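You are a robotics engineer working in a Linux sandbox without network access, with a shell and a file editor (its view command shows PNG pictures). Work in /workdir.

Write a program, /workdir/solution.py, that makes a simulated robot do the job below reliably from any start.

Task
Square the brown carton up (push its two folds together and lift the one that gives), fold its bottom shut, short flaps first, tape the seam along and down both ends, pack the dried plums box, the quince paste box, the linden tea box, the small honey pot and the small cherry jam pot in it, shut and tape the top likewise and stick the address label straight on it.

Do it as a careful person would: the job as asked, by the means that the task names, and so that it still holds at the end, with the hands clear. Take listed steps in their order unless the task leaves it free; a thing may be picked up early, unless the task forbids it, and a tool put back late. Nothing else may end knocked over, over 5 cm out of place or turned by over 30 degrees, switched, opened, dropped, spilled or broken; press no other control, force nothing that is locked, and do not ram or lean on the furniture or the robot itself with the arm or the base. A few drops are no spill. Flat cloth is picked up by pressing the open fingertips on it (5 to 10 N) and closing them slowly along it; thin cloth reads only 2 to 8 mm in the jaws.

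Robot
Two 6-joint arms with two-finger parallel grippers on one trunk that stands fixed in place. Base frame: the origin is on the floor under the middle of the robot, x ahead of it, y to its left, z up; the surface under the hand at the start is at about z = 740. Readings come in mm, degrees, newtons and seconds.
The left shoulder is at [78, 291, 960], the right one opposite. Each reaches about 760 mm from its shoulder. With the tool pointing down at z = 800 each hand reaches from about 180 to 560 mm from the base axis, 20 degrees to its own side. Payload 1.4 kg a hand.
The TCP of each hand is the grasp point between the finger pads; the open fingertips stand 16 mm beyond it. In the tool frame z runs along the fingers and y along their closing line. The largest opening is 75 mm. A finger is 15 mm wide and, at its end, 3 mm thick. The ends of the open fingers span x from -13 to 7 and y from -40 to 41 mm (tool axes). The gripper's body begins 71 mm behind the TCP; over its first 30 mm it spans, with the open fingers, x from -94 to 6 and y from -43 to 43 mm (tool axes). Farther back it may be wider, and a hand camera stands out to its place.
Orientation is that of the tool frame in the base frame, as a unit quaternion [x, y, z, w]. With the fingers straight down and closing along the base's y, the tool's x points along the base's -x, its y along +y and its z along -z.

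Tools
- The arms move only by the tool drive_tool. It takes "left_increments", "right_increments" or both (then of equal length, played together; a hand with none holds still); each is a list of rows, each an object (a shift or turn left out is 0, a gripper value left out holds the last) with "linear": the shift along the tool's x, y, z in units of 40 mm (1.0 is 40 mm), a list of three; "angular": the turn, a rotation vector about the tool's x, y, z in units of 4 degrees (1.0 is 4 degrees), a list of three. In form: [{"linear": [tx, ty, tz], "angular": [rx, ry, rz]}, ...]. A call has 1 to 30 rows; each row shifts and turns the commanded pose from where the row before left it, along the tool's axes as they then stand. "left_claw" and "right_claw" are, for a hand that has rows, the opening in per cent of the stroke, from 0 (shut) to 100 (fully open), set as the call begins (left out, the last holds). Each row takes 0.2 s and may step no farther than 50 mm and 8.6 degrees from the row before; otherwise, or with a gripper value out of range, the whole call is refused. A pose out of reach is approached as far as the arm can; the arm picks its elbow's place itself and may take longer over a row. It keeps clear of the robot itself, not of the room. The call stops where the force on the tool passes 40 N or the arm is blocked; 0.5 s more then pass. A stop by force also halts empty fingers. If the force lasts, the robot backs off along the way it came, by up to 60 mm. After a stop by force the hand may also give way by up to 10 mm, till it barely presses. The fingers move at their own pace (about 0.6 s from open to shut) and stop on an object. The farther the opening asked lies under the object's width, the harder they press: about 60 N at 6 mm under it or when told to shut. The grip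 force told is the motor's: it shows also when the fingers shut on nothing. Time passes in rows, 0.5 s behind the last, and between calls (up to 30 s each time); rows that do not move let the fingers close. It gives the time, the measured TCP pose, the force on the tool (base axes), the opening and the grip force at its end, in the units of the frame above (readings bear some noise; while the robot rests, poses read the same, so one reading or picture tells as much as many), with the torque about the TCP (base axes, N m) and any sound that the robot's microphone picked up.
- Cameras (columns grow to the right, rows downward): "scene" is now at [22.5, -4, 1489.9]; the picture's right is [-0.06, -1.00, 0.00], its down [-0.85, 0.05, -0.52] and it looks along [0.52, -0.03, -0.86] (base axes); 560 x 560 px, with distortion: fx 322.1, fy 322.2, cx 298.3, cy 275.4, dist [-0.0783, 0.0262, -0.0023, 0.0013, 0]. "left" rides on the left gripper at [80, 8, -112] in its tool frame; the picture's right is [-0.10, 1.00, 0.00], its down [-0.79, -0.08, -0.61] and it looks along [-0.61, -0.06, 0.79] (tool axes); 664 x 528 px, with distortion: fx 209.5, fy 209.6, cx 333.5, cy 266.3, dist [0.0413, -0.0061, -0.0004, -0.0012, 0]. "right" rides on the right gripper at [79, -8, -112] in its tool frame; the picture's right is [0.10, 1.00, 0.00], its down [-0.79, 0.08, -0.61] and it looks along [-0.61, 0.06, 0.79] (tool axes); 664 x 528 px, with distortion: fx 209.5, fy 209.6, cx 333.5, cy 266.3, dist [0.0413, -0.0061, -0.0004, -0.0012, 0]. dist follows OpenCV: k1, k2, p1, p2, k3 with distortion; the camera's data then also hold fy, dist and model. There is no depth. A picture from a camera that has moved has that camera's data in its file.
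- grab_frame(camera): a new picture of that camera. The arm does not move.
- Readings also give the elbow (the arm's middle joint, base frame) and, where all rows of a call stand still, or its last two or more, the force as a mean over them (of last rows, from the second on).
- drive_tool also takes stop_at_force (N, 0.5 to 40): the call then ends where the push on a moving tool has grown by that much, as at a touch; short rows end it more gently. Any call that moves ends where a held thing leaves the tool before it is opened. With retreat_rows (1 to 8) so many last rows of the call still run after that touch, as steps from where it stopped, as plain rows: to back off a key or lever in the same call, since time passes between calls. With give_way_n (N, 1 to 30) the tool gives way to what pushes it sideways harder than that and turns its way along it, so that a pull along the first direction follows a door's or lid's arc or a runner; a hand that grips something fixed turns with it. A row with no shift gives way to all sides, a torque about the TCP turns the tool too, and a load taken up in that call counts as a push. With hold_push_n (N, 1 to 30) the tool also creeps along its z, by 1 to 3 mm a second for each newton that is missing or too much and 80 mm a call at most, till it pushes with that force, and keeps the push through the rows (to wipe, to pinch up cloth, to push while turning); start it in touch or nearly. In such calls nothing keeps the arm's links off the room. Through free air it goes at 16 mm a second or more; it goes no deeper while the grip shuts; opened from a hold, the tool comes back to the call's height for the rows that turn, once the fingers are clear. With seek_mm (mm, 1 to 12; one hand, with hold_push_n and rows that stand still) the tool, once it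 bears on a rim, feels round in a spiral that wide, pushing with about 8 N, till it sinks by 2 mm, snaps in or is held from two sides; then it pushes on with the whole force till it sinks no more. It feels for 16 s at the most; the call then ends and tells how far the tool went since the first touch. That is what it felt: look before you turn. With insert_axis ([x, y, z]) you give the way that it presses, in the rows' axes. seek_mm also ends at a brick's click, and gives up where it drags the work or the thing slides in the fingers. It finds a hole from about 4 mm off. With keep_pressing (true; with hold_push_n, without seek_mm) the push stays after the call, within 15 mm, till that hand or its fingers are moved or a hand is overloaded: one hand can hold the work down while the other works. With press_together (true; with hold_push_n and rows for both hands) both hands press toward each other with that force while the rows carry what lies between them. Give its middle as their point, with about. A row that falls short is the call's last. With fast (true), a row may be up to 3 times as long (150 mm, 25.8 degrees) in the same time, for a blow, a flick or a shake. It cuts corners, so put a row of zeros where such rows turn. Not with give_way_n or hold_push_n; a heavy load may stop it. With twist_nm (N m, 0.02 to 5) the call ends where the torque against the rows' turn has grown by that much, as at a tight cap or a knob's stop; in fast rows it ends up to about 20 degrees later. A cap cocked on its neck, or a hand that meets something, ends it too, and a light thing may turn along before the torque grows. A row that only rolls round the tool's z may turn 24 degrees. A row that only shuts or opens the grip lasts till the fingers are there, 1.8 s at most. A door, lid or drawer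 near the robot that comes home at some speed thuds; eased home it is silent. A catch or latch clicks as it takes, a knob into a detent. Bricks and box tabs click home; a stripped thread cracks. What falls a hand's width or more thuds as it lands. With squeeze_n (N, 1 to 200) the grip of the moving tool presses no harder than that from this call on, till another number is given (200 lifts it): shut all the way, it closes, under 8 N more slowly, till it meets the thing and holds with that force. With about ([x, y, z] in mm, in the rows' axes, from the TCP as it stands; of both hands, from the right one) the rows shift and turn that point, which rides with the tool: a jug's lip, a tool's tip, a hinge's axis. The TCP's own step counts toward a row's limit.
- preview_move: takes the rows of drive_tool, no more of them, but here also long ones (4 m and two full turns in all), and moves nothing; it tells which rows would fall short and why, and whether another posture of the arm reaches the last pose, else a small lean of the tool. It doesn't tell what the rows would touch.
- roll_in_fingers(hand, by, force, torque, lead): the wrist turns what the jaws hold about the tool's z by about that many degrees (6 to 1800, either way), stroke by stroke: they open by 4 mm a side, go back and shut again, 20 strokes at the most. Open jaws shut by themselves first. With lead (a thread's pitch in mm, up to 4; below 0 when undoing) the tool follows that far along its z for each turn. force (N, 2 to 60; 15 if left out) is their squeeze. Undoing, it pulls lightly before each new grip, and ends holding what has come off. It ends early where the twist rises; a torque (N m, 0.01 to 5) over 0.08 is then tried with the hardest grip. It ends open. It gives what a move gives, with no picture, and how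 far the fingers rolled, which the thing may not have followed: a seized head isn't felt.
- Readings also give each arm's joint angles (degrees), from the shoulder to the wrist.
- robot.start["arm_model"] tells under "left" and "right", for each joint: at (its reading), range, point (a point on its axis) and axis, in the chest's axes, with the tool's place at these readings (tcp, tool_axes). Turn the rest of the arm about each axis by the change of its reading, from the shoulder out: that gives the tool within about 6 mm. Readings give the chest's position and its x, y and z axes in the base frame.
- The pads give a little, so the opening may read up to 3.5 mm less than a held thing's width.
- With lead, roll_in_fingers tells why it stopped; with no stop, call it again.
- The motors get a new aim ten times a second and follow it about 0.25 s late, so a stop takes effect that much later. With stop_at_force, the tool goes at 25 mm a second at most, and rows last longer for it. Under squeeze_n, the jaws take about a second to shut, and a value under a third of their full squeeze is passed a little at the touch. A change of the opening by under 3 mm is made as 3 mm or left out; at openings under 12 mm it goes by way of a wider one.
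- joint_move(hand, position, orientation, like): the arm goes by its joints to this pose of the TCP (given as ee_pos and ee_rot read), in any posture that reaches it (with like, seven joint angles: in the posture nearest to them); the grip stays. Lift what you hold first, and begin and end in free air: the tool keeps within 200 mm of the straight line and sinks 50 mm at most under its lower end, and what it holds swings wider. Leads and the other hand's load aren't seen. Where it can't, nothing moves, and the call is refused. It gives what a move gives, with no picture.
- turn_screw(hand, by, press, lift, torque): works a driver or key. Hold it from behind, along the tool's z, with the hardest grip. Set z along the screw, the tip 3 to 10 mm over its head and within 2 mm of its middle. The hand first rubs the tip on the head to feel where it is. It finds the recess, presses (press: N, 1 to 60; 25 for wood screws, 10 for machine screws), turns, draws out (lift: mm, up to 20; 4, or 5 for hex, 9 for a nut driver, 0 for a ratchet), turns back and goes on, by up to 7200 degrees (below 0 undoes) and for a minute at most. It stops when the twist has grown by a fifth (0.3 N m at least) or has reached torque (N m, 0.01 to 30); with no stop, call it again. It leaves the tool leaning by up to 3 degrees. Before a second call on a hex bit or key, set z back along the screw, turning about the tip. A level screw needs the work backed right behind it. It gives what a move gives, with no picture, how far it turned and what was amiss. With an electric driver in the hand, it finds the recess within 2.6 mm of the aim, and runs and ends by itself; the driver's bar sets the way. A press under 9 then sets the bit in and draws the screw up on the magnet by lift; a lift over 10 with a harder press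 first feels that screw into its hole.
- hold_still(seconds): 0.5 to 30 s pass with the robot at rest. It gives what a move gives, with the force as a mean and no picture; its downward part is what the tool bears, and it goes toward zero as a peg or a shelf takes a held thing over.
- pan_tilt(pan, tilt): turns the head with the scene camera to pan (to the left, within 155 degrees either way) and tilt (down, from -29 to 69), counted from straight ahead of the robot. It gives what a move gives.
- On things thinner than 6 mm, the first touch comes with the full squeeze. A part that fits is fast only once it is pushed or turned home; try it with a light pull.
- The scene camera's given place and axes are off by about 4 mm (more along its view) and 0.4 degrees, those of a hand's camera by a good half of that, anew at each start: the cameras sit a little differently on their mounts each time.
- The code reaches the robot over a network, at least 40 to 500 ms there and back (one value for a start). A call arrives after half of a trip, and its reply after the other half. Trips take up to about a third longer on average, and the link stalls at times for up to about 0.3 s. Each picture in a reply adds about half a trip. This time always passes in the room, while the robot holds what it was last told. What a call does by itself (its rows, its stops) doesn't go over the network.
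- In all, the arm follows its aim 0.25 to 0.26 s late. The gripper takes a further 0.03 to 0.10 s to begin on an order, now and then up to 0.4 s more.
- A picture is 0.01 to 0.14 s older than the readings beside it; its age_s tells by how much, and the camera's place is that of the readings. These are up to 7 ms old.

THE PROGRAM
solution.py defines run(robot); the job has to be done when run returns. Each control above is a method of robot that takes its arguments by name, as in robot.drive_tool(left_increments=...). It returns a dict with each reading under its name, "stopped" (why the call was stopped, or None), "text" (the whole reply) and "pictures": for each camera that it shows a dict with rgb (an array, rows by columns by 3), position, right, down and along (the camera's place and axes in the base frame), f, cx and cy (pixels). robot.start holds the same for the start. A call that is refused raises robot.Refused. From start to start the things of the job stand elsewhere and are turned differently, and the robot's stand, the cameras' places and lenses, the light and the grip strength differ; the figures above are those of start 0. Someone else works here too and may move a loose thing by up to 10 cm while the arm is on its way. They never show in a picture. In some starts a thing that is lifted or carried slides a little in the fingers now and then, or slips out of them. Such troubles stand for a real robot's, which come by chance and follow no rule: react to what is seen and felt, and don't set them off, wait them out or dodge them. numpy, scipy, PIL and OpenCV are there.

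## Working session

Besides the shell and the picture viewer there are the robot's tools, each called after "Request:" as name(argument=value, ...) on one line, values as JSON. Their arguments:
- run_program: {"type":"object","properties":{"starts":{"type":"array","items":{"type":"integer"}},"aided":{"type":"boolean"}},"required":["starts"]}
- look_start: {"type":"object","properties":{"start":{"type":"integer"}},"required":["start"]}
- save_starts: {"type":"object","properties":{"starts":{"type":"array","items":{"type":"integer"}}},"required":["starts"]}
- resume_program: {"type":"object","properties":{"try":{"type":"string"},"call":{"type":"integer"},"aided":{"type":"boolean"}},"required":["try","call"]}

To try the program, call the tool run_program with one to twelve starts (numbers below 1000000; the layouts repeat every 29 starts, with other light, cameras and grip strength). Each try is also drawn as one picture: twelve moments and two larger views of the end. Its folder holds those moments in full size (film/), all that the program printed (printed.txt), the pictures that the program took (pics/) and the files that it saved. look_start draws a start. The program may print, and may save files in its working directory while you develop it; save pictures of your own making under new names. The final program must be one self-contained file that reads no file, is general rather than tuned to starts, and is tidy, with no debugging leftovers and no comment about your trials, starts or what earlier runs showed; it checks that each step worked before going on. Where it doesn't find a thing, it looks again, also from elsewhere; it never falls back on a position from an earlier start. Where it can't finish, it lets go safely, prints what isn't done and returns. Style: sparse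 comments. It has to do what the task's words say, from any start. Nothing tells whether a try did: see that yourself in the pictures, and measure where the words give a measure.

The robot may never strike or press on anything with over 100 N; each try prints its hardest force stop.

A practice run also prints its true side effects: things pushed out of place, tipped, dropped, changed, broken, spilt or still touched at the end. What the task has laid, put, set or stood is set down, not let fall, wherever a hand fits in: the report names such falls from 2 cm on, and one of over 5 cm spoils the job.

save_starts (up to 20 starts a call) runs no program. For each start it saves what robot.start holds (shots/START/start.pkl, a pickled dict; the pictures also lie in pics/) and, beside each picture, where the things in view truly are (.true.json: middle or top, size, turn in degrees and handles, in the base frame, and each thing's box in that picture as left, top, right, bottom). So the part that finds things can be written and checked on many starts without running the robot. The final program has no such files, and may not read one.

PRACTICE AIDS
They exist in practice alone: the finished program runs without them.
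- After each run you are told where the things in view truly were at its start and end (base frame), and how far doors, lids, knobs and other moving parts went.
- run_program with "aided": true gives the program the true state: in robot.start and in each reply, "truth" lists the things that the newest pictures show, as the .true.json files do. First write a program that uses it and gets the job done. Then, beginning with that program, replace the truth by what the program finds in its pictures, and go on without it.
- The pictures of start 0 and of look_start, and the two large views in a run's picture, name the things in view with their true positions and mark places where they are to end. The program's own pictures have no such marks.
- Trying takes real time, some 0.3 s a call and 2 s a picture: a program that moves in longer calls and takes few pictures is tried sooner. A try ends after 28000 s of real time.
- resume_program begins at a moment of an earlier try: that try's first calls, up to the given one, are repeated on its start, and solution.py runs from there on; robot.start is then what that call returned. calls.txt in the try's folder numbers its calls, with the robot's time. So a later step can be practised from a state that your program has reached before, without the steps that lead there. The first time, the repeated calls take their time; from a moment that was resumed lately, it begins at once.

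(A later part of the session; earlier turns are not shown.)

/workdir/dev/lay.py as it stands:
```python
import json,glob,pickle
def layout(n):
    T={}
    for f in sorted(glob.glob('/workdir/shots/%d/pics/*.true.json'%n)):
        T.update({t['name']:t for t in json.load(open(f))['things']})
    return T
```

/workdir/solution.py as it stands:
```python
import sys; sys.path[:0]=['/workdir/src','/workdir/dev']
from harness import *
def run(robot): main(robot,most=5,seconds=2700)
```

```bash
cd /workdir; cat src/j_job.py; cat dev/harness.py
```

```text
from i_taping import *


# ---------------------------------------------------------------- the job

# in the carton: the fingertips' x and y, what the thing rests on, the hand's lean to the side, how far the thing reaches past the tips
SLOTS = {'dried plums box': (-28, -36, 0, -20, 22), 'linden tea box': (-28, 24, 0, 5, 20), 'honey pot': (30, -33, 0, -20, 0),
         'cherry jam pot': (30, 24, 0, 5, 0), 'quince paste box': (-26, 20, 43, 2, -20)}
PACKING_LEAN, PACKING_DEPTH, FLOOR = 12, 14, 7 - OUTSIDE[2]
LABEL_HALF, LABEL_FREE = 57, 97
DABS = xyz([12, 0, -11, -22, -33, -43, -50, -50, -50, 22, 32, 42, 50, 50, 50], [0, 24, -24, 0, 24, -24, -26, 0, 26, -24, 24, 0, 26, 0, -26], 0)


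def packing_grasps(thing):
    grasp = tip_at([-SLOTS[thing.name][4], 0, thing.size[2] - PACKING_DEPTH], turn(Y, -PACKING_LEAN) @ DOWN)
    return frame(axes=turn(Z, np.arange(0, 360, 15 if thing.round else 180))) @ grasp


def lowering(box, thing, lean, sway, share):
    """The tool on its way from above the flaps (share 0) down to the thing's slot (1)."""
    x, y, bed, side, _ = SLOTS[thing.name]
    below = thing.size[2] - PACKING_DEPTH
    bottom = FLOOR + bed + 1 + below * np.cos(np.radians(side)) + thing.size[1] / 2 * np.sin(np.radians(abs(side)))
    top, entry = HALF[2] + FLAP + below + 24, max(40, bottom + 25)
    place = [np.interp(share, [0, .6, .85, 1], values) for values in ([x * .6, x, x, x], [y * .3, y * .7, y, y], [top, entry, bottom + 18, bottom])]
    late = np.minimum(share / .6, 1)
    return box @ tip_at(xyz(*place), turn(X, sway + (side - sway) * late) @ turn(Z, 180 * (x < 0)) @ turn(Y, (lean - PACKING_LEAN) * late - lean) @ DOWN)


def laying(site, height, out=0):
    """The label's frame at the fingertips. Its far end meets the carton first and stays there while the hand comes down."""
    reach = np.sqrt(LABEL_FREE ** 2 - np.minimum(height, 66) ** 2) if not out else LABEL_FREE + out
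    return site @ frame(xyz(LABEL_HALF - reach, 0, height), turn(Y, 32))


class Job(Taper):
    def __init__(self, robot):
        super().__init__(robot)
        self.packed, self.label_pinch, self.label_site, self.dabbed = set(), None, None, False

    def reserve_gun_park(self):
        gun, movable = self.gun, [thing.name for thing in self.goods if thing.round] + ['carton']
        gun.set_aside = self.gun_site([self.choose_grasp(gun, *grasps(gun)), TAPING_GRASP], movable)
        self.reserved = moved(gun.set_aside, [(pose, half + 18) for pose, half in gun.body])
        return True

    def set_aside(self, thing, only_if_free=False):
        """Moves one of the goods out of the way, or nearer, if need be."""
        self.see(thing)
        arm, here = self.arm_for(thing), spot(thing.pose)
        side, lane = SIGN[arm.side], LANE[arm.side]
        if thing.set_aside is not None and np.linalg.norm(gap(thing.set_aside, thing.pose)[:2]) < 25:
            return True
        clear = self.gauge(thing.body, list(self.blocks), 99, self.reserved)(here)[0] > 0
        if clear and side * here[1] > lane - 20 and self.plan_taking(thing, thing.pose, packing_grasps(thing))[0] > 7:
            return True
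        if self.plan_taking(thing, thing.pose, *grasps(thing))[0] < (7 if only_if_free else 5) and (only_if_free or self.coax(thing)):
            return only_if_free
        grasp = self.choose_grasp(thing, *grasps(thing))
        places = ways(range(200, 640, 15), np.arange(200, 660, 15) * side, range(0, 360, 30)).T
        cost = np.clip(lane + 30 - side * places[:, 1], 0, None) * 2 + np.linalg.norm(places[:, :2] - here[:2], axis=1) * .1
        cost += np.clip(np.linalg.norm(places[:, :2] - arm.points[0, :2], axis=1) - 440, 0, None)
        thing.set_aside = self.free_site(thing, places, cost, [grasp, packing_grasps(thing)])
        self.take_up(thing, grasp)
        self.put_down(arm, thing.set_aside)

    def move_gun(self, home=False):
        goal = self.gun.origins[0] if home else self.gun.set_aside
        self.see(self.gun)
        if (np.abs(gap(self.gun.pose, goal)[[0, 1, 5]]) < [20, 20, 10]).all():
            self.reserved = []
            return True
        self.carry_gun(goal)

    def plan_packing(self, box, thing):
        lean, sway = ways((12, 20, 28, 36), (0, -10, -20, -30))
        stages = [(lowering(box, thing, lean, sway, share), panels(box, self.angles)) for share in (0, .2, .4, .6, 1)]
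        room, way = self.pick(self.arm_for(thing), stages, lean * .1 + np.abs(sway - SLOTS[thing.name][3]) * .1, width=thing.size[1] + 4)
        return room + 3, lean[way], sway[way]

    def pack(self, thing):
        self.see_box()
        if thing.name in self.packed:
            if self.find(self.look(), thing) is None:
                return True
            self.packed.remove(thing.name)
        arm = self.arm_for(thing)
        lean, sway = self.ready(lambda box: self.plan_packing(box, thing), [390, 0, 90])
        self.see(thing)
        grips = packing_grasps(thing)
        if self.plan_taking(thing, thing.pose, grips)[0] < 2:
            thing.set_aside = None
            return self.set_aside(thing) and False
        self.take_up(thing, self.choose_grasp(thing, grips))
        path = lowering(self.box, thing, lean, sway, np.linspace(0, 1, 21))
        self.come(arm, path[0])
        self.check_held(arm)
        self.push((arm, path[:18]))
        self.settle(arm, times=2)
        self.push((arm, path[18:]))
        self.packed.add(thing.name)
        self.grip(arm, arm.width + 9, squeeze_n=200)
        arm.hold(None)
        self.slide(arm, back(path[-1], 18), *path[12::-2])

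    def plan_dabs(self, box, site, poses=()):
        """The right hand presses the label's middle while the left is at these poses, then the rest."""
        (axes, cost), left = pressing((0, 12, 24, 36)), [self.balls_at(self.left, pose, width=10)[0] for pose in poses]
        stages = [(tip_at(apply(site, DABS[0] + Z * 30), axes), left[:1]), (tip_at(apply(site, DABS[0]), axes), left + solid(box))]
        room, way = self.pick(self.right, stages + [(tip_at(point, axes), solid(box)) for point in apply(site, DABS[[6, 8, 12, 14]])], cost, press=7)
        return room, tip_at(apply(site, DABS), axes[way])

    def plan_label(self, box, pinch):
        """Along the seam, on the far flap if there is room."""
        sites = box @ frame(xyz(0, [-33, 33], OUTSIDE[2]), turn(Z, 180))
        poses = np.array([laying(sites, height, out) @ pinch for height, out in ((100, 0), (66, 0), (6, 0), (10, 30), (46, 60))])
        room, side = self.pick(self.left, [(pose, solid(box)) for pose in poses], np.array([0, 14]), excuse=20, width=10)
        spare, dabs = self.plan_dabs(box, sites[side], poses[2:, side]) if room >= 0 else (room, None)
        return min(room, spare, (ROOMY, 5)[side]), sites[side], dabs

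    def take_label(self):
        """By the edge that overhangs the feeder, once the carton stands ready for it."""
        label, left = self.label, self.left
        self.see(label)
        dip, slant, flip = ways((25, 33, 41), (0, -15, 15, -30, 30), (0, 180))
        pinches = tip_at(np.zeros(3), turn(Z, slant) @ pointing(X, Z) @ turn(Z, flip))
        grips = frame(xyz(13 - LABEL_HALF - 7 * np.abs(np.sin(np.radians(slant))), 0, 75), turn(Y, dip)) @ pinches
        lifting = frame([[-5, 0, 20], [-10, 0, 50], [-20, 0, 110]])
        stages = [(label.pose @ shift @ grips, moved(label.pose, label.body[:1])) for shift in (frame(-X * 35), np.eye(4), *lifting[1:])]
        room, way = self.pick(left, stages, (dip - 25) * .3 + np.abs(slant) * .15, [label.name], excuse=20, width=24)
        enough(room, 'take the label')
        self.reserved = moved(self.gun.origins[0], [(pose, half + 25) for pose, half in self.gun.body])
        self.ready(lambda box: self.plan_label(box, pinches[way]), [450, -60, 120], (150, 180, 48))
        self.see(label)
        pose = label.pose
        self.grip(left, 24)
        self.come(left, pose @ frame(-X * 35) @ grips[way])
        self.confirm(left, label)
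        self.slide(left, pose @ frame(-X * 20) @ grips[way], pose @ grips[way], mm=5)
        self.settle(left)
        self.grip(left, 0)
        self.label_pinch = pinches[way]
        self.slide(left, *pose @ lifting @ grips[way], mm=4)

    def inspect_label(self, pinch):
        """The tool's pose on the label, which may have slid in the fingers."""
        def model(values):
            near = held @ stand(*values[:3], 0) @ frame(axes=turn(X, values[3]) @ turn(Y, values[4] * .5))
            far = near @ frame(X * 50, turn(Y, values[4] * .8))
            return [block(part @ frame(X * 25), [50, 76, .4]) for part in (near, far)]

        held = self.left.pose @ inverse(pinch)
        outlooks = self.outlooks(self.right, apply(held, X * 50), 200, 320, (10, 10, 0))
        if not len(outlooks):
            return pinch
        eyes = apply(inverse(held), (self.right.forward(outlooks) @ self.right.lens)[:, :3, 3]) - X * 50
        self.travel(self.right, outlooks[(eyes @ [.3, 0, 1] / np.linalg.norm(eyes, axis=1)).argmax()])
        view = self.look('right')
        fits = [fit([view], model, [0, 0, yaw, 0, 12], [6, 6, 8, 2, 4], 'white', (16, 10, 6, 4, 3), step=4) for yaw in (0, 12, -12)]
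        values, share = max(fits, key=lambda found: found[1])
        if share < .3:
            self.label_pinch = None
            raise Trouble('the label is not in the hand')
        return inverse(stand(*values[:3], 0)) @ pinch if share > .6 and (np.abs(values[:3]) > [6, 5, 2]).any() else pinch

    def lay_label(self):
        """Leaves the right hand on the label's middle, and gives its poses for the rest."""
        left, right = self.left, self.right
        if self.label_pinch is None:
            self.take_label()
        room, site, dabs = self.plan_label(self.box, self.label_pinch)
        enough(room, 'lay the label')
        left.load = np.array([[x, 0, 70, 32.] for x in (-16, 14)])
        self.come(left, laying(site, 100) @ self.label_pinch)
        pinch = self.inspect_label(self.label_pinch)
        left.hold(None)
        self.slide(left, *laying(site, np.arange(100, 65, -6)) @ pinch)
        self.settle(left)
        self.label_site, left.asked = inverse(self.box) @ site, 10
        self.push((left, laying(site, np.arange(62, 5, -4)) @ pinch))
        self.touch_label(dabs[0])
        self.lean_on(right, 0, 8)
        self.grip(left, 10)
        self.slide(left, laying(site, 10, 30) @ pinch, mm=3)
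        self.slide(left, laying(site, 46, 60) @ pinch)
        self.park(left)
        self.lean_on(right, 8, 0)
        return dabs[1:]

    def touch_label(self, pose):
        self.grip(self.right, 0)
        self.come(self.right, lifted(pose, 30))
        self.slide(self.right, pose, mm=4)

    def find_label(self):
        site = self.box @ self.label_site
        values, share = fit([self.look()], lambda v: [block(site @ stand(*v, 0), [114, 76, .4])], np.zeros(3), [12, 12, 8], 'white', (10, 6, 4, 3, 2), step=4)
        if share < .5 or abs(values[2]) > 5:
            raise Trouble('the label does not lie straight on the carton')
        return site @ stand(*values, 0)

    def stick_label(self):
        self.see_box()
        if self.label_site is None:
            dabs = self.lay_label()
        else:
            site = self.find_label()
            if self.dabbed:
                return True
            _, dabs = self.plan_dabs(self.box, site)
            self.touch_label(dabs[0])
        for dab in dabs:
            way = route([self.right.goal, lifted(self.right.goal, 16), lifted(dab, 16)], 8) + list(lifted(dab, [12, 8, 4, 0, 0, 0, 0, 0, 0]))
            self.push((self.right, way, np.outer(np.r_[np.zeros(len(way) - 5), 4, 7, 7, 3, 0], -Z)), rest=0)
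        self.dabbed = True
        self.slide(self.right, lifted(dabs[-1], 35))

    def empty(self, arm, elsewhere):
        thing = arm.thing
        if thing:
            self.check_held(arm)
            places = ways(range(200, 640, 15), np.arange(100, 660, 15) * SIGN[arm.side], range(0, 360, 30)).T
            self.put_down(arm, self.free_site(thing, places, np.abs(np.abs(places[:, 1]) - 400), [arm.grasp]) if elsewhere else thing.origins[-1])
        elif np.abs(arm.aim - PARKED).max() > 3:
            self.release(arm, min(75, arm.width + 25) if arm.width > arm.asked + 1.2 else arm.asked, 50)

    def let_go(self):
        """Puts down what is held and gets both hands clear."""
        arms, mishaps = sorted(self.arms.values(), key=lambda arm: arm.thing is not None), (Trouble, self.robot.Refused)
        for arm in arms:
            arm.bias = np.zeros(6)
        with suppress(*mishaps):
            self.drive({arm: [arm.aim] for arm in arms}, {arm: [np.zeros(6)] for arm in arms})
        for arm in arms:
            for elsewhere in False, True, True:
                with suppress(*mishaps):
                    self.empty(arm, elsewhere)
                    break
            with suppress(*mishaps):
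                self.park(arm)

    def attempt(self, step, *details):
        """Each step first looks whether it is done, so it is repeated till it says so."""
        reason, self.setbacks = 'it does not come out right', 0
        for _ in range(11):
            try:
                if step(*details):
                    return
            except (Trouble, self.robot.Refused) as trouble:
                reason, self.setbacks = trouble, self.setbacks + 1
                self.let_go()
                if self.left.thing or self.right.thing:
                    break
        raise Trouble(reason)

    def steps(self):
        def closing(end):
            yield 'fold the short flaps of the ' + end, self.fold_short
            yield 'fold a long flap of the ' + end, self.fold_long, (0, 1), [470, -115, 98]
            yield 'fold the other long flap of the ' + end, self.fold_long, (0, -1), [490, -135, 132]
            yield 'tape the ' + end, self.tape_up, [490, -135, 132]

        yield 'find the things', self.survey
        yield 'find a place for the tape gun', self.reserve_gun_park
        for only_if_free, thing in itertools.product((True, False), sorted(self.goods, key=lambda thing: thing.pose[0, 3])):
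            yield 'move the %s out of the way' % thing.name, self.set_aside, thing, only_if_free
        yield 'move the tape gun out of the way', self.move_gun
        yield 'square the carton up', self.square_up
        yield 'stand the carton up', self.stand_up
        yield from closing('bottom')
        yield 'turn the carton over', self.turn_over
        for thing in self.goods:
            yield 'pack the ' + thing.name, self.pack, thing
        yield from closing('top')
        yield 'stick the label on', self.stick_label
        yield 'put the tape gun back', self.move_gun, True


def run(robot):
    job = Job(robot)
    for name, *step in job.steps():
        try:
            job.attempt(*step)
        except Trouble as trouble:
            print('Not done: %s, and what follows (%s).' % (name, trouble))
            return
    print('Done.')
"""sim harness: solution.py = `from harness import *` + `def run(robot): main(robot, until=...)`.
log.txt (log), marks.pkl (checkpoints: resume at the call named by 'MARK'), cases.pkl (perception cases), world.pkl"""
import warnings; warnings.simplefilter("ignore")
import sys,pickle,glob,traceback,time,os,copy; sys.path[:0]=['/workdir/src','/workdir/dev']
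from spy import *
from j_job import *
from old import truth_box
from ds import thing_truth,thing_err
np.set_printoptions(precision=1,suppress=True,linewidth=190)
def append(name,x):
    with open(name,'ab') as f: pickle.dump(x,f)
def items(name):
    with open(name,'rb') as f:
        while True:
            try: yield pickle.load(f)
            except EOFError: return
def describe(R): z=R[:3,2]; return '(lean %.0f to %.0f, x to %.0f/%.0f)'%(np.degrees(np.arccos(-z[2])),heading(z),heading(R[:3,0]),np.degrees(np.arcsin(R[2,0])))
def where(): return '<'.join('%s:%d'%(f.name,f.lineno) for f in traceback.extract_stack()[::-1] if '/src/' in f.filename and 'motion' not in f.filename)[:110]
def state(j): return pickle.dumps({k:v for k,v in vars(j).items() if k not in('robot','reply','scene','shots','now')})
class Dev(Job):
    shots=None; now={}
    def say(s,*a): log('%5d %5.0f'%(s.robot.n,s.robot.time),*a)
    def look(s,c='scene'):
        n=s.robot.n; v=super().look(c)
        if s.robot.n>n:
            g=s.robot.last; s.now={t['name']:t for t in g.get('truth') or []}
            s.shot=(c,pack_picture(g['pictures'][c]),{h:(a.read_q,a.read_pose,a.width) for h,a in s.arms.items()},s.now,s.robot.n)
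        if s.shots is not None: s.shots.append(s.shot)
        return v
    def case(s,kind,call,*args):
        if s.shots is not None: return call()
        shot=vars(s).pop('shot',None); before=state(s); s.shot=shot; s.shots=[]
        try: return call()
        finally: append('cases.pkl',(kind,args,before,s.shots)); s.shots=None
    def true_box(s,tag='',camera=None):
        if camera: s.look(camera)
        fl=' '.join('%s%s=%.0f'%(n.split()[2][0],n.split()[3][0],t['now']) for n,t in sorted(s.now.items()) if n.endswith(('flap','wall')) and 'now' in t)
        if s.box is not None and s.now.get('brown carton inside'):
            t=s.now['brown carton inside']; return s.say('   truth',tag,t['top'][:2],'%.0f'%(t['yaw']%180),fl)
        try: B,a,U,an=truth_box(s.now)
        except Exception: return s.say('   truth',tag,fl)
        if U is None: s.say('   truth',tag,'tube %.0f'%a,B[:3,3],'x',B[:3,0]*100,'z',B[:3,2]*100)
        else: s.say('   truth',tag,spot(U),'z %.1f skew %.0f'%(U[2,3],a-90),[an.get(f) for f in FLAPS])
    def see_box(s):
        want=spot(s.box),[round(s.angles[f]) for f in FLAPS]
        s.case('box',super().see_box); s.say('  box',spot(s.box),[round(s.angles[f]) for f in FLAPS],'expected',*want); s.true_box()
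    def see_tube(s):
        want=spot(s.base); s.case('tube',super().see_tube); s.say('  tube',spot(s.base),'%.0f'%s.opening,'expected',want)
        w=s.now.get('brown carton')
        if w: s.say('   truth base',w['centre'],'%.1f'%wrap(w['yaw']+90,180),[t['now'] for n,t in s.now.items() if n.endswith('wall')])
    def see(s,*things):
        s.case('see',lambda:Job.see(s,*things),[t.name for t in things])
        for t in things: s.say('  see',t.name,spot(t.pose),'err',thing_err(s.now,t))
    def confirm(s,arm,t):
        before=spot(t.pose); s.case('confirm',lambda:Job.confirm(s,arm,t),arm.side,t.name); s.say('  confirm',t.name,'moved',spot(t.pose)-before,'err',thing_err(s.now,t))
    def grip(s,arm,mm,**k):
        w=super().grip(arm,mm,**k)
        if mm==0 and w>.05: s.say('  grip',arm.side,w)
        return w
    verbose=False
    def drive(s,paths,leads=None,**k):
        try: return super().drive(paths,leads,**k)
        finally:
            w=where()
            for a in paths:
                e=gap(a.goal,a.pose); drift=np.linalg.norm(gap(a.sent,a.read_pose)[:3])
                if s.verbose in(True,'snap') or np.linalg.norm(e[:3])>14 and k.get('rest')!=0: s.say('     ',a.side[0],w[:48],a.pose[:3,3].round(),'err',e.round(),'lag %.0f'%drift)
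            if s.verbose=='snap' and 'settle' not in [f.name for f in traceback.extract_stack()] and k.get('rest')!=0: s.snap()
    def snap(s,*cams):
        for c in cams or ['scene']: g=s.robot.grab_frame(camera=c); s.now={t['name']:t for t in g.get('truth') or []}
        s.true_box('snap')
    def put_down(s,arm,pose): s.say('  put',arm.thing.name,spot(pose)); super().put_down(arm,pose)
    def carry(s,p): s.say('  carry',p[0],p[-1]); super().carry(p)
    def drag(s,h,p,*a,**k): r=super().drag(h,p,*a,**k); s.say('  drag',p[0],spot(r)); return r
    def inspect_gun(s):
        try: s.case('gun',super().inspect_gun)
        finally: s.say('  gun in hand',gap(np.eye(4),TAPING_GRASP@inverse(s.right.grasp)),'roller',apply(TAPING_GRASP@inverse(s.right.grasp),ROLLER)-ROLLER)
    def inspect_label(s,p):
        import j_job; F=j_job.fit; out=[]
        def spy(*a,**k): out.append(F(*a,**k)); return out[-1]
        j_job.fit=spy
        try: return s.case('label',lambda:Job.inspect_label(s,p),p)
        finally: j_job.fit=F; t=s.now.get('address label'); s.say('  label in hand',*max(out,key=lambda f:f[1],default=()),'truth',t and (t['centre'],t['yaw']),'held',spot(s.left.pose@inverse(p)))
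    def find_label(s):
        t=s.now.get('address label'); s.say('  label truth in box',t and (apply(inverse(s.box),t['centre']),wrap(t['yaw']+90-spot(s.box)[2],180),t.get('tilt')),'planned',s.label_site[:2,3]); r=s.case('stuck',super().find_label); s.say('  label seen',spot(inverse(s.box)@r)); return r
    def felt(s,box,*a): r=super().felt(box,*a); s.say('  felt',apply(inverse(box),r[:3,3])); return r
    trace=None
    def take(s,r):
        n=len(s.sounds); super().take(r)
        if s.trace is not None: s.trace.append('(%.0f,%.0f,%.0f)'%tuple(s.roller(s.box))+''.join(x[0].upper() for x in s.sounds[n:]))
        return r
    def roll(s,box,d,*a,**k):
        s.trace=[]
        try: super().roll(box,d,*a,**k)
        finally: s.say('    ',*s.trace); s.trace=None
    def tape_cover(s): 
        r=super().tape_cover(); v=s.look(); y=np.arange(-60,61,2); c=v.at(v.colour,apply(s.box,grid([-100,0,100],y,OUTSIDE[2])))@[1,-1,0]; w=np.clip(c-np.median(c[:,np.r_[:8,-8:0]])-.15,0,.2)
        if r: s.say('  cover %.2f'%r,'offset',w@y/w.sum(1))
        return r
    def bend_out(s,f): s.say('  bend out',f,round(s.seen[f],1)); super().bend_out(f)
    def lay_tape(s,*a): r=super().lay_tape(*a); s.say('  tape',a[0],r,len(s.sounds),'snap' in s.sounds); return r
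    def ready(s,plan,*a):
        r=super().ready(plan,*a); s.say('  ready room %.0f'%plan(s.box)[0]); return r
    def let_go(s):
        e=sys.exc_info()
        if e[1]: s.say('TROUBLE',repr(e[1])[:200],'<'.join('%s:%d'%(f.name,f.lineno) for f in traceback.extract_tb(e[2])[::-1] if '/src/' in f.filename)); s.troubles+=1
        s.snap('left','right','scene')
        if s.troubles>s.most: raise StopIteration
        super().let_go()
    def survey(s):
        r=s.case('survey',super().survey); s.say('offsets',s.left.offset,s.right.offset)
        st=copy.deepcopy({k:v for k,v in s.robot.start.items() if k!='truth'})
        for c in st['pictures'].values(): c.pop('rgb')
        pickle.dump((st,s.table,s.leaflet,s.base@inverse(LOWER_WALL),{t.name:t.pose for t in(s.gun,s.label,*s.goods)}),open('world.pkl','wb')); return r
def resumed(robot):
    r=robot.start; RUN=os.getcwd().split('_')[-1]+'/' if 'start' in os.getcwd() else ''
    for f in sorted(glob.glob('/workdir/runs/*/marks.pkl'))[::-1]:
        for t,pos,n,index,blob in items(f):
            if abs(t-r['time'])<.26 and np.allclose(pos,[*r['left_ee_pos'],*r['right_ee_pos']],atol=4) and (not RUN or RUN in f): log('resumed',f,n,t-r['time'],np.subtract(pos,[*r['left_ee_pos'],*r['right_ee_pos']])); return n,index+5*(index>6 and f<'/workdir/runs/095'),pickle.loads(blob)
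    raise RuntimeError('no mark %s %s %s'%(r['time'],r['left_ee_pos'],os.getcwd()))
def main(robot,until=None,most=3,cls=None,seconds=5000,after=None,verbose=False):
    t0=time.time(); spy=Spy(robot); cls=cls or Dev; first=0
    if robot.start['time']>0:
        spy.n,first,saved=resumed(robot); spy.start=pickle.load(open('/workdir/shots/12/start.pkl','rb')); j=cls(spy)
        for t,new in zip([saved['gun'],saved['label'],*saved['goods']],all_things()):
            vars(t).update({k:v for k,v in vars(new).items() if k not in vars(t) or k in('marks','body','second','tint','sign','close')})
        for h in SIDES: vars(saved['arms'][h]).update({k:v for k,v in vars(j.arms[h]).items() if k not in vars(saved['arms'][h])})
        vars(j).update(saved); j.take(robot.start)
        if saved.get('gun_home') is not None and not j.gun.origins: j.gun.origins=[saved['gun_home']]
    else: j=cls(spy)
    j.troubles,j.most,j.verbose=0,most,verbose; name=''
    def marked(index,name,step):
        def call(*a):
            if spy.time>seconds: raise StopIteration
            j.wait(.5); shot=vars(j).pop('shot',None); r=j.reply
            append('marks.pkl',(r['time'],[*r['left_ee_pos'],*r['right_ee_pos']],spy.n,index,state(j))); j.say('MARK',index,name)
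            return step(*a)
        return call
    gone=[t for t in j.goods if t.pose is None and first]
    for t in gone: t.pose=np.eye(4)
    try:
        for index,(name,step,*details) in enumerate(j.steps()):
            if index<first: continue
            while gone: gone.pop().pose=None
            if until and name.startswith(until): break
            j.attempt(marked(index,name,step),*details)
        else: name='ALL DONE'
        if after: after(j)
    except StopIteration: name='GAVE UP at '+name
    except Trouble as e: name='FAILED %s: %s'%(name,e)
    except Exception: log(traceback.format_exc()); name='CRASH in '+name
    j.say('END',name); print('%s; troubles %d; sim %.0f s, real %.0f s'%(name,j.troubles,spy.time,time.time()-t0))
```

```bash
cd /workdir; for s in 6 8 14; do echo "=== $s"; awk '/stand the carton up/{p=1} p' runs/097_start$s/log.txt | cut -c1-200 | head -42; done
```

```text
=== 6
  421   674 MARK 14 stand the carton up
  422   674   tube [404.  -32.1  16.8] 91 expected [404.9 -34.8  16.7]
  422   674    truth base [406.0, -36.0, 742.0] 17.0 []
  436   721   grip left 2.7
  441   734 MARK 14 stand the carton up
  446   744   box [407.3  16.3  91.4] [0, 0, 0, 0] expected [415.  20.  92.] [0, 0, 0, 0]
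  446   744    truth  [405.0, 15.0] 92 
  447   745 MARK 15 fold the short flaps of the bottom
  448   745   box [407.4  16.3  91.4] [0, 0, 0, 0] expected [407.3  16.3  91.4] [0, 0, 0, 0]
  448   745    truth  [405.0, 15.0] 92 
  448   745   bend out (0, -1) 3.3
  448   745   ready room 9
  457   763 TROUBLE Trouble('the fingers have missed the flap') pinch:179<bend_out:174<fold_short:197<attempt:247
  460   763    truth snap [401.0, 42.0] 96 bb=1 bt=0 bw=90 fb=0 lb=0 lw=90 rb=0 rt=0 rw=90
  466   774 MARK 15 fold the short flaps of the bottom
  467   774   box [403.7  44.   95.6] [0, 0, 0, 0] expected [407.4  16.3  91.4] [0, 0, 0, 0]
  467   774    truth  [401.0, 42.0] 96 lb=0
  467   774   bend out (0, 1) -2.6
  467   774   ready room 11
  481   797   grip right 2.7
  490   816   box [411.2  48.   95.8] [0, 0, -7, 0] expected [403.7  44.   95.6] [0, 0, -7, 0]
  490   816    truth  [408.0, 47.0] 96 lb=0
  490   816   bend out (0, -1) 3.9
  490   816   ready room 9
  501   836 TROUBLE Trouble('the fingers have missed the flap') pinch:179<bend_out:174<fold_short:197<attempt:247
  504   836    truth snap [401.0, 75.0] 100 bb=1 bt=0 bw=90 fb=-1 ft=0 lb=0 lw=90 rb=1 rt=0 rw=90
  510   847 MARK 15 fold the short flaps of the bottom
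  511   847   box [403.1  76.5  99.8] [0, 0, -7, 0] expected [411.2  48.   95.8] [0, 0, -7, 0]
  511   847    truth  [401.0, 75.0] 100 lb=0
  511   847   bend out (0, -1) 3.4
  511   847   carry [403.1  76.5  99.8] [415. -35.  83.]
  523   868   grip left 2.7
  533   888   box [420.1 -37.5  83.1] [0, 0, -7, 0] expected [415. -35.  83.] [0, 0, -7, 0]
  533   888    truth  [417.0, -36.0] 83 
  533   888   ready room 8
  546   909 TROUBLE Trouble('the fingers have missed the flap') pinch:179<bend_out:174<fold_short:197<attempt:247
  549   909    truth snap [418.0, -7.0] 87 bb=1 bt=0 bw=91 fb=-2 lb=0 rb=1 rt=0 rw=89
  549   909 END GAVE UP at fold the short flaps of the bottom
=== 8
  279   563 MARK 14 stand the carton up
  280   563   tube [493.1 -16.6   4.7] 90 expected [493.1 -16.7   4.7]
  280   563    truth base [491.0, -20.0, 742.0] 5.0 []
  290   591   grip right 2.5
  296   606 MARK 14 stand the carton up
  300   615   box [450.2 -65.1  92.6] [0, 0, 0, 0] expected [460. -70.  92.] [0, 0, 0, 0]
  300   615    truth  [446.0, -64.0] 93 
  301   618 MARK 15 fold the short flaps of the bottom
  302   618   box [450.5 -65.4  92.6] [0, 0, 0, 0] expected [450.2 -65.1  92.6] [0, 0, 0, 0]
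  302   618    truth  [446.0, -64.0] 93 
  302   618   bend out (0, -1) 2.4
  302   618   ready room 9
  315   645 TROUBLE Trouble('the fingers have missed the flap') pinch:179<bend_out:174<fold_short:197<attempt:247
  318   645    truth snap [447.0, -78.0] 90 bb=1 bt=0 bw=99 fb=0 lb=1 lt=0 lw=81 rb=-0 rw=81
  325   662 MARK 15 fold the short flaps of the bottom
  326   662   box [452.7 -82.9  89.5] [0, 0, 0, 5] expected [450.5 -65.4  92.6] [0, 0, 0, 0]
  326   662    truth  [447.0, -78.0] 90 
  326   662   bend out (0, 1) -1.9
  326   662   ready room 11
  339   688   grip right 2.5
  348   708   box [452.8 -76.8  91. ] [12, 0, -2, 5] expected [452.7 -82.9  89.5] [0, 0, -7, 5]
  348   708    truth  [449.0, -72.0] 91 
  348   708   bend out (0, -1) 3.5
  348   708   ready room 11
  362   736 TROUBLE Trouble('the fingers have missed the flap') pinch:179<bend_out:174<fold_short:197<attempt:247
  365   736    truth snap [448.0, -88.0] 88 bb=1 bt=0 bw=99 fb=-2 lb=1 lt=0 lw=81 rb=-0 rw=81
  372   753 MARK 15 fold the short flaps of the bottom
  373   753   box [453.  -93.8  88. ] [12, 0, -2, 5] expected [452.8 -76.8  91. ] [12, 0, -2, 5]
  373   753    truth  [448.0, -88.0] 88 rb=-0
  373   753   bend out (0, -1) 4.5
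  373   753   carry [453.  -93.8  88. ] [460. -65.  95.]
  384   778 TROUBLE Trouble('the fingers have missed the flap') pinch:179<carry:199<ready:222<bend_out:173<fold_short:197<attempt:247
  387   778    truth snap [454.0, -105.0] 83 bb=1 bt=0 bw=99 fb=-2 ft=-0 lb=1 lw=81 rb=-0 rw=81
  394   795 MARK 15 fold the short flaps of the bottom
  395   795   box [ 459.1 -108.5   83.2] [12, 0, -2, 5] expected [453.  -93.8  88. ] [12, 0, -2, 5]
  395   795    truth  [454.0, -105.0] 83 rb=-0
  395   795   bend out (0, -1) 5.1
  395   795   carry [ 459.1 -108.5   83.2] [460. -65.  95.]
  405   816       l reach:52<pinch:177<carry:199<ready:222<bend_out: [546.  29. 969.] err [ -1.   1. -14.  -0.   1.  -0.] lag 16
  413   829 TROUBLE Trouble('the fingers have missed the flap') pinch:179<carry:199<ready:222<bend_out:173<fold_short:197<attempt:247
  416   829    truth snap [452.0, -117.0] 81 bb=1 bt=0 bw=100 fb=-2 ft=-0 lb=2 lt=0 lw=80 rb=-0 rw=80
  423   847 MARK 15 fold the short flaps of the bottom
=== 14
  282   460 MARK 14 stand the carton up
  283   460   tube [444.1  38.3   6. ] 93 expected [444.2  37.3   6. ]
  297   485   grip left 2.7
  302   498 MARK 14 stand the carton up
  307   508   box [408.3 -63.6  98.3] [0, 0, 0, 0] expected [415. -70.  98.] [0, 0, 0, 0]
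  307   508    truth  [407.0, -59.0] 98 
  308   510 MARK 15 fold the short flaps of the bottom
  309   510   box [408.3 -63.9  98.3] [11, 0, 0, 0] expected [408.3 -63.6  98.3] [0, 0, 0, 0]
  309   510    truth  [407.0, -59.0] 98 
  309   510   bend out (0, -1) 3.3
  309   510   ready room 11
  320   530 TROUBLE Trouble('the fingers have missed the flap') pinch:179<bend_out:174<fold_short:197<attempt:247
  323   530    truth snap [409.0, -76.0] 95 bb=1 bt=0 bw=98 fb=1 lb=1 lt=1 lw=82 rb=-0
  330   543 MARK 15 fold the short flaps of the bottom
  331   543   box [411.7 -83.6  95.5] [11, 0, 0, 5] expected [408.3 -63.9  98.3] [11, 0, 0, 0]
  331   543    truth  [409.0, -76.0] 95 rb=-0
  331   543   bend out (0, 1) -1.5
  331   543   ready room 11
  343   564   grip left 2.7
  351   579   box [419.1 -84.8  94.4] [11, 0, -7, 5] expected [411.7 -83.6  95.5] [11, 0, -7, 5]
  351   579    truth  [416.0, -78.0] 94 rb=-0
  351   579   bend out (0, -1) 5.1
  351   579   ready room 10
  361   597 TROUBLE Trouble('the fingers have missed the flap') pinch:179<bend_out:174<fold_short:197<attempt:247
  364   597    truth snap [417.0, -96.0] 92 bb=1 bt=0 bw=99 fb=-1 lb=1 lt=1 lw=81 rb=-0
  371   611 MARK 15 fold the short flaps of the bottom
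  372   611   box [ 419.4 -103.6   91.8] [11, 0, -7, 5] expected [419.1 -84.8  94.4] [11, 0, -7, 5]
  372   611    truth  [417.0, -96.0] 92 rb=-0
  372   611   bend out (0, -1) 5.3
  372   611   ready room 11
  382   630 TROUBLE Trouble('the fingers have missed the flap') pinch:179<bend_out:174<fold_short:197<attempt:247
  385   630    truth snap [414.0, -114.0] 90 bb=1 bt=0 bw=99 fb=-1 lb=1 lt=1 lw=81 rb=-0
  391   643 MARK 15 fold the short flaps of the bottom
  392   643   box [ 416.8 -122.3   89.4] [11, 0, -7, 5] expected [ 419.4 -103.6   91.8] [11, 0, -7, 5]
  392   643    truth  [414.0, -114.0] 90 rb=-0 rw=81
  392   643   bend out (0, -1) 5.9
  392   643   ready room 11
  404   664 TROUBLE Trouble('the fingers have missed the flap') pinch:179<bend_out:174<fold_short:197<attempt:247
  407   664    truth snap [413.0, -132.0] 87 bb=1 bt=0 bw=99 fb=-1 lb=1 lt=1 lw=81 rb=-0
  414   679 MARK 15 fold the short flaps of the bottom
  415   679   box [ 412.8 -140.5   87.4] [11, 0, -3, 5] expected [ 416.8 -122.3   89.4] [11, 0, -7, 5]
  415   679    truth  [413.0, -132.0] 87 rb=-0 rw=81
```

```bash
cd /workdir; cat dev/mark.py dev/dry.py
```

```text
"""load(run_start, call) -> Dry job at that checkpoint"""
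import sys; sys.path[:0]=['/workdir/src','/workdir/dev']
from dry import *
from harness import items,unpack_picture
def revive(blob,cls=Dry):
    j=cls(Mock(pickle.load(open('/workdir/shots/12/start.pkl','rb')))); saved=pickle.loads(blob)
    for t,new in zip([saved['gun'],saved['label'],*saved['goods']],all_things()):
        vars(t).update({k:v for k,v in vars(new).items() if k not in vars(t) or k in('marks','body','second','tint','sign','close')})
    for h in SIDES: vars(saved['arms'][h]).update({k:v for k,v in vars(j.arms[h]).items() if k not in vars(saved['arms'][h])})
    vars(j).update(saved); j.notes=[]; return j
def load(run,call):
    return revive(next(m[4] for m in items('/workdir/runs/%s/marks.pkl'%run) if m[2]==call))
def describe(R): z=R[:3,2]; return '(lean %.0f to %.0f, x to %.0f/%.0f)'%(np.degrees(np.arccos(-z[2])),heading(z),heading(R[:3,0]),np.degrees(np.arcsin(R[2,0])))
"""offline run of the whole job with perfect perception: python3 dev/dry.py LAYOUT... [-v] [-s FIRSTSTEP]"""
import sys,os,pickle,glob,time,traceback,copy; sys.path[:0]=['/workdir/src','/workdir/dev']
from j_job import *
from lay import layout
np.set_printoptions(precision=0,suppress=True,linewidth=200)
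V='-v' in sys.argv; UNTIL=sys.argv[sys.argv.index('-u')+1] if '-u' in sys.argv else None
class Mock:
    class Refused(Exception): pass
    def __init__(s,st): s.start=st; s.r=dict(st,stopped=None,text=''); s.rows=0; s.calls=0
    def drive_tool(s,**k): s.rows+=len(k.get('left_increments') or k['right_increments'])+4; s.calls+=1; return s.r
    def hold_still(s,**k): return s.r
    preview_move=joint_move=pan_tilt=hold_still
class Dry(Job):
    notes=None
    def say(s,*a): s.notes.append(' '.join(str(x) for x in a))
    def take(s,r):
        for a in s.arms.values(): a.read_q=a.aim-a.slack(a.aim); a.read_pose=a.nominal(a.read_q)
        return r
    def settle(s,*a,**k): pass
    def look(s,c='scene'): return None
    def find(s,v,t): return None
    def see(s,*t): s.park()
    def confirm(s,*a): pass
    def see_tube(s): s.park(); s.blocks['carton']=tube(s.base,s.opening)
    def see_box(s): s.park(); s.seen=dict(s.angles); s.note(s.box)
    def check_held(s,a,last=None): a.width=a.thing.size[1]
    def felt(s,box,*a): return box
    def inspect_gun(s): pass
    def tape_cover(s): return float(s.taped)
    def crease(s):
        n=s.robot.calls; super().crease()
        if n==s.robot.calls: s.say('! no crease')
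    def inspect_label(s,p): return p
    def find_label(s): s.say('label',s.label_site[:2,3]); return s.box@s.label_site
    def roll(s,*a,**k): super().roll(*a,**k); s.sounds.append('rip')
    def grip(s,a,mm,**k): a.width=2.6 if mm==0 and a.width in(PINCH_WIDTH,74) else mm; s.robot.rows+=8; return 2.6 if mm==0 else mm
    def survey(s): s.park(); return True
    def drive(s,paths,leads=None,**k):
        n=max(map(len,paths.values())); Q={a:np.array(padded(paths.get(a,[a.aim]),n)) for a in s.arms.values()}
        o=['%s self %.0f'%(a.side,d) for a in paths for d in[s.self_room(a,Q[a]+np.array(padded((leads or {}).get(a,[a.lead]),n))).min()] if d<-1]
        d=ball_distance(*[a.balls(q) for a,q in Q.items()]).min(); o+=['arms %.0f'%d]*int(d<22)
        for a in paths:
            b=a.balls(Q[a])
            o+=['%s %s %.0f'%(a.side,nm,d) for nm,bl in s.blocks.items() if bl and nm not in('carton','table') and nm not in s.skip for d in [min(box_distance(b,*x).min() for x in bl)] if d<1]
        if o: s.say('!',[f.name for f in traceback.extract_stack() if 'src' in f.filename and 'motion' not in f.filename][-1],*o)
        return super().drive(paths,leads,**k)
    skip=()
    def reach(s,arm,pose,o,mm=55,thing=None):
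        s.skip=(thing.name,) if thing else ()
        return super().reach(arm,pose,o,mm,thing)
    def put_down(s,arm,pose):
        s.skip=(arm.thing.name,); s.say('put',spot(pose)); super().put_down(arm,pose)
    def carry(s,p): s.say('carry',p[-1]); super().carry(p)
    def drag(s,h,p,*a,**k): s.skip=k.get('ignore',()); r=super().drag(h,p,*a,**k); s.say('drag',spot(r)); return r
    def ready(s,plan,*a):
        r=super().ready(plan,*a); s.say('r=%.0f'%plan(s.box)[0]); return r
    def let_go(s):
        e=sys.exc_info(); s.say('TROUBLE',e[1],[(f.name,f.lineno) for f in traceback.extract_tb(e[2])[1:]]); raise StopIteration
def world(n):
    """start, table, leaflet, flat, poses"""
    f='/workdir/dev/worlds/%d.pkl'%n
    return pickle.load(open(f,'rb'))
def make(n,seed=0):
    st,table,leaflet,flat,poses=world(n); j=Dry(Mock(st)); j.notes=[]
    for a in j.arms.values(): a.offset=np.array([0,-.3,1.3,-1.1,.5,5.]); a.reset()
    j.table,j.leaflet=table,leaflet; j.blocks['table']=[block(table[0]@frame(-Z*50),[*table[1][:2]*2,100])]
    j.blocks['leaflet']=moved(leaflet,[(LEAFLET[0][0]@frame([30,0,0]),LEAFLET[0][1]+[30,0,0])]); j.base=flat@LOWER_WALL; j.blocks['carton']=tube(j.base,2)
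    for t in(j.gun,j.label,*j.goods): j.place(t,poses[t.name])
    return j
def go(n,until=None):
    import faulthandler; faulthandler.dump_traceback_later(900,exit=True); j=make(n); t00=time.time(); out=[]
    for name,*step in j.steps():
        if until and name.startswith(until): return j
        if UNTIL and name.startswith(UNTIL): break
        j.notes=[]; t=time.time(); r=j.robot.rows; ok=True
        try: j.attempt(*step)
        except StopIteration: ok=False
        except Trouble as e: j.say('FAILED',e); ok=False
        bad=any(x[0] in'!TF' or (x[:2]=='r=' and float(x[2:])<5) for x in j.notes)
        if V or bad: out.append('  %-40s %4.0fs cpu %4.0fs  %s'%(name,(j.robot.rows-r)*.2,time.time()-t,'; '.join(dict.fromkeys(j.notes))))
        if not ok: break
    if out or V: print('%d: %s sim %.0fs cpu %.0fs calls %d'%(n,'ok' if ok else 'FAIL',j.robot.rows*.2,time.time()-t00,j.robot.calls),*out,sep='\n',flush=True); return j
if __name__=='__main__':
    L=[int(a) for a in sys.argv[1:] if a.isdigit()] or sorted(int(os.path.basename(f)[:-4]) for f in glob.glob('/workdir/dev/worlds/*.pkl'))
    if len(L)==1: go(L[0])
    else:
        from multiprocessing import Pool
        def one(n): go(n)
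        with Pool(2) as p: p.map(one,L,1)
```

```bash
cd /workdir; awk '/fold the short flaps of the bottom/{p=1} p' runs/097_start9/log.txt | cut -c1-180 | head -60
```

```text
  329   586 MARK 15 fold the short flaps of the bottom
  330   586   box [358.5  31.3  98.4] [0, 0, 0, 0] expected [358.6  31.2  98.5] [0, 0, 0, 0]
  330   586    truth  [358.0, 32.0] 98 
  330   586   ready room 14
  345   628 MARK 15 fold the short flaps of the bottom
  352   640   box [362.4  30.7  98.3] [78, 78, 0, 4] expected [358.5  31.3  98.4] [78, 78, 0, 0]
  352   640    truth  [358.0, 31.0] 98 
  353   642 MARK 16 fold a long flap of the bottom
  354   642   box [362.4  30.7  98.3] [78, 78, 0, 4] expected [362.4  30.7  98.3] [78, 78, 0, 4]
  354   642    truth  [358.0, 31.0] 98 
  354   642   carry [362.4  30.7  98.3] [ 470. -100.   92.]
  367   667   grip left 2.7
  376   688   box [473.6 -95.7  93.1] [78, 78, 0, 4] expected [ 470. -100.   92.] [78, 78, 0, 4]
  376   688    truth  [472.0, -92.0] 92 
  376   688   ready room 11
  388   708   grip left 2.7
  399   728       r fold_long:245<attempt:247 [485. -42. 911.] err [ -0.  -5. -16.  -2.   1.  -1.] lag 34
  409   754 MARK 16 fold a long flap of the bottom
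  413   763   box [476.3 -96.6  93.9] [86, 82, 32, 4] expected [473.6 -95.7  93.1] [86, 86, 37, 4]
  413   763    truth  [474.0, -92.0] 93 
  414   765 MARK 17 fold the other long flap of the bottom
  415   765   box [476.4 -96.6  94. ] [86, 82, 32, 4] expected [476.3 -96.6  93.9] [86, 82, 32, 4]
  415   765    truth  [474.0, -92.0] 93 
  415   765   ready room 13
  429   790   grip left 2.7
  435   804 MARK 17 fold the other long flap of the bottom
  439   812   box [ 477.9 -102.7   94.8] [86, 86, 26, 16] expected [476.4 -96.6  94. ] [86, 86, 32, 37]
  439   812    truth  [477.0, -99.0] 93 
  439   812   ready room 13
  449   832 TROUBLE Trouble('the fingers have missed the flap') pinch:179<fold_long:238<attempt:247
  452   832    truth snap [ 477.5 -124.5   90.8] z 866.1 skew -1 [86.5, 87.3, 28.6, 38.7]
  459   847 MARK 17 fold the other long flap of the bottom
  460   847   box [ 478.3 -126.2   91.8] [86, 86, 26, 16] expected [ 477.9 -102.7   94.8] [86, 86, 26, 16]
  460   847    truth  
  460   847   ready room 13
  474   872 TROUBLE Trouble('the fingers have missed the flap') pinch:179<fold_long:238<attempt:247
  477   872    truth snap [ 477.5 -148.9   88.3] z 866.2 skew -1 [86.5, 87.2, 28.6, 37.6]
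  484   888 MARK 17 fold the other long flap of the bottom
  485   888   box [ 478.1 -150.3   89. ] [86, 86, 26, 16] expected [ 478.3 -126.2   91.8] [86, 86, 26, 16]
  485   888    truth  
  485   888   ready room 13
  499   914 TROUBLE Trouble('the fingers have missed the flap') pinch:179<fold_long:238<attempt:247
  502   914    truth snap [ 477.  -172.7   85.4] z 866.3 skew -1 [86.4, 87.2, 28.6, 37.4]
  509   929 MARK 17 fold the other long flap of the bottom
  510   929   box [ 476.9 -173.7   85.9] [86, 86, 26, 16] expected [ 478.1 -150.3   89. ] [86, 86, 26, 16]
  510   929    truth  
  510   929   ready room 12
  524   955 TROUBLE Trouble('the fingers have missed the flap') pinch:179<fold_long:238<attempt:247
  527   955    truth snap [ 484.  -194.3   77.7] z 866.3 skew -1 [85.1, 86.0, 28.6, 34.9]
  534   971 MARK 17 fold the other long flap of the bottom
  535   971   box [ 485.6 -196.3   79.8] [86, 86, 26, 25] expected [ 476.9 -173.7   85.9] [86, 86, 26, 16]
  535   971    truth  [ 483.9 -194.4   78. ] z 867.3 skew -1 [None, 86.0, None, None]
  536   973 MARK 18 tape the bottom
  537   973   box [ 485.6 -196.4   79.3] [86, 86, 26, 37] expected [ 485.6 -196.3   79.8] [86, 86, 26, 25]
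  537   973    truth  [ 483.9 -194.4   78. ] z 867.3 skew -1 [None, 86.0, None, None]
  537   973   carry [ 485.6 -196.4   79.3] [445. -90. 138.]
  552  1003   grip left 2.7
  562  1024   box [445.4 -95.8 137.6] [86, 86, 26, 37] expected [445. -90. 138.] [86, 86, 26, 37]
  562  1024    truth  [444.0, -94.0] 137 
  562  1024   ready room 13
```

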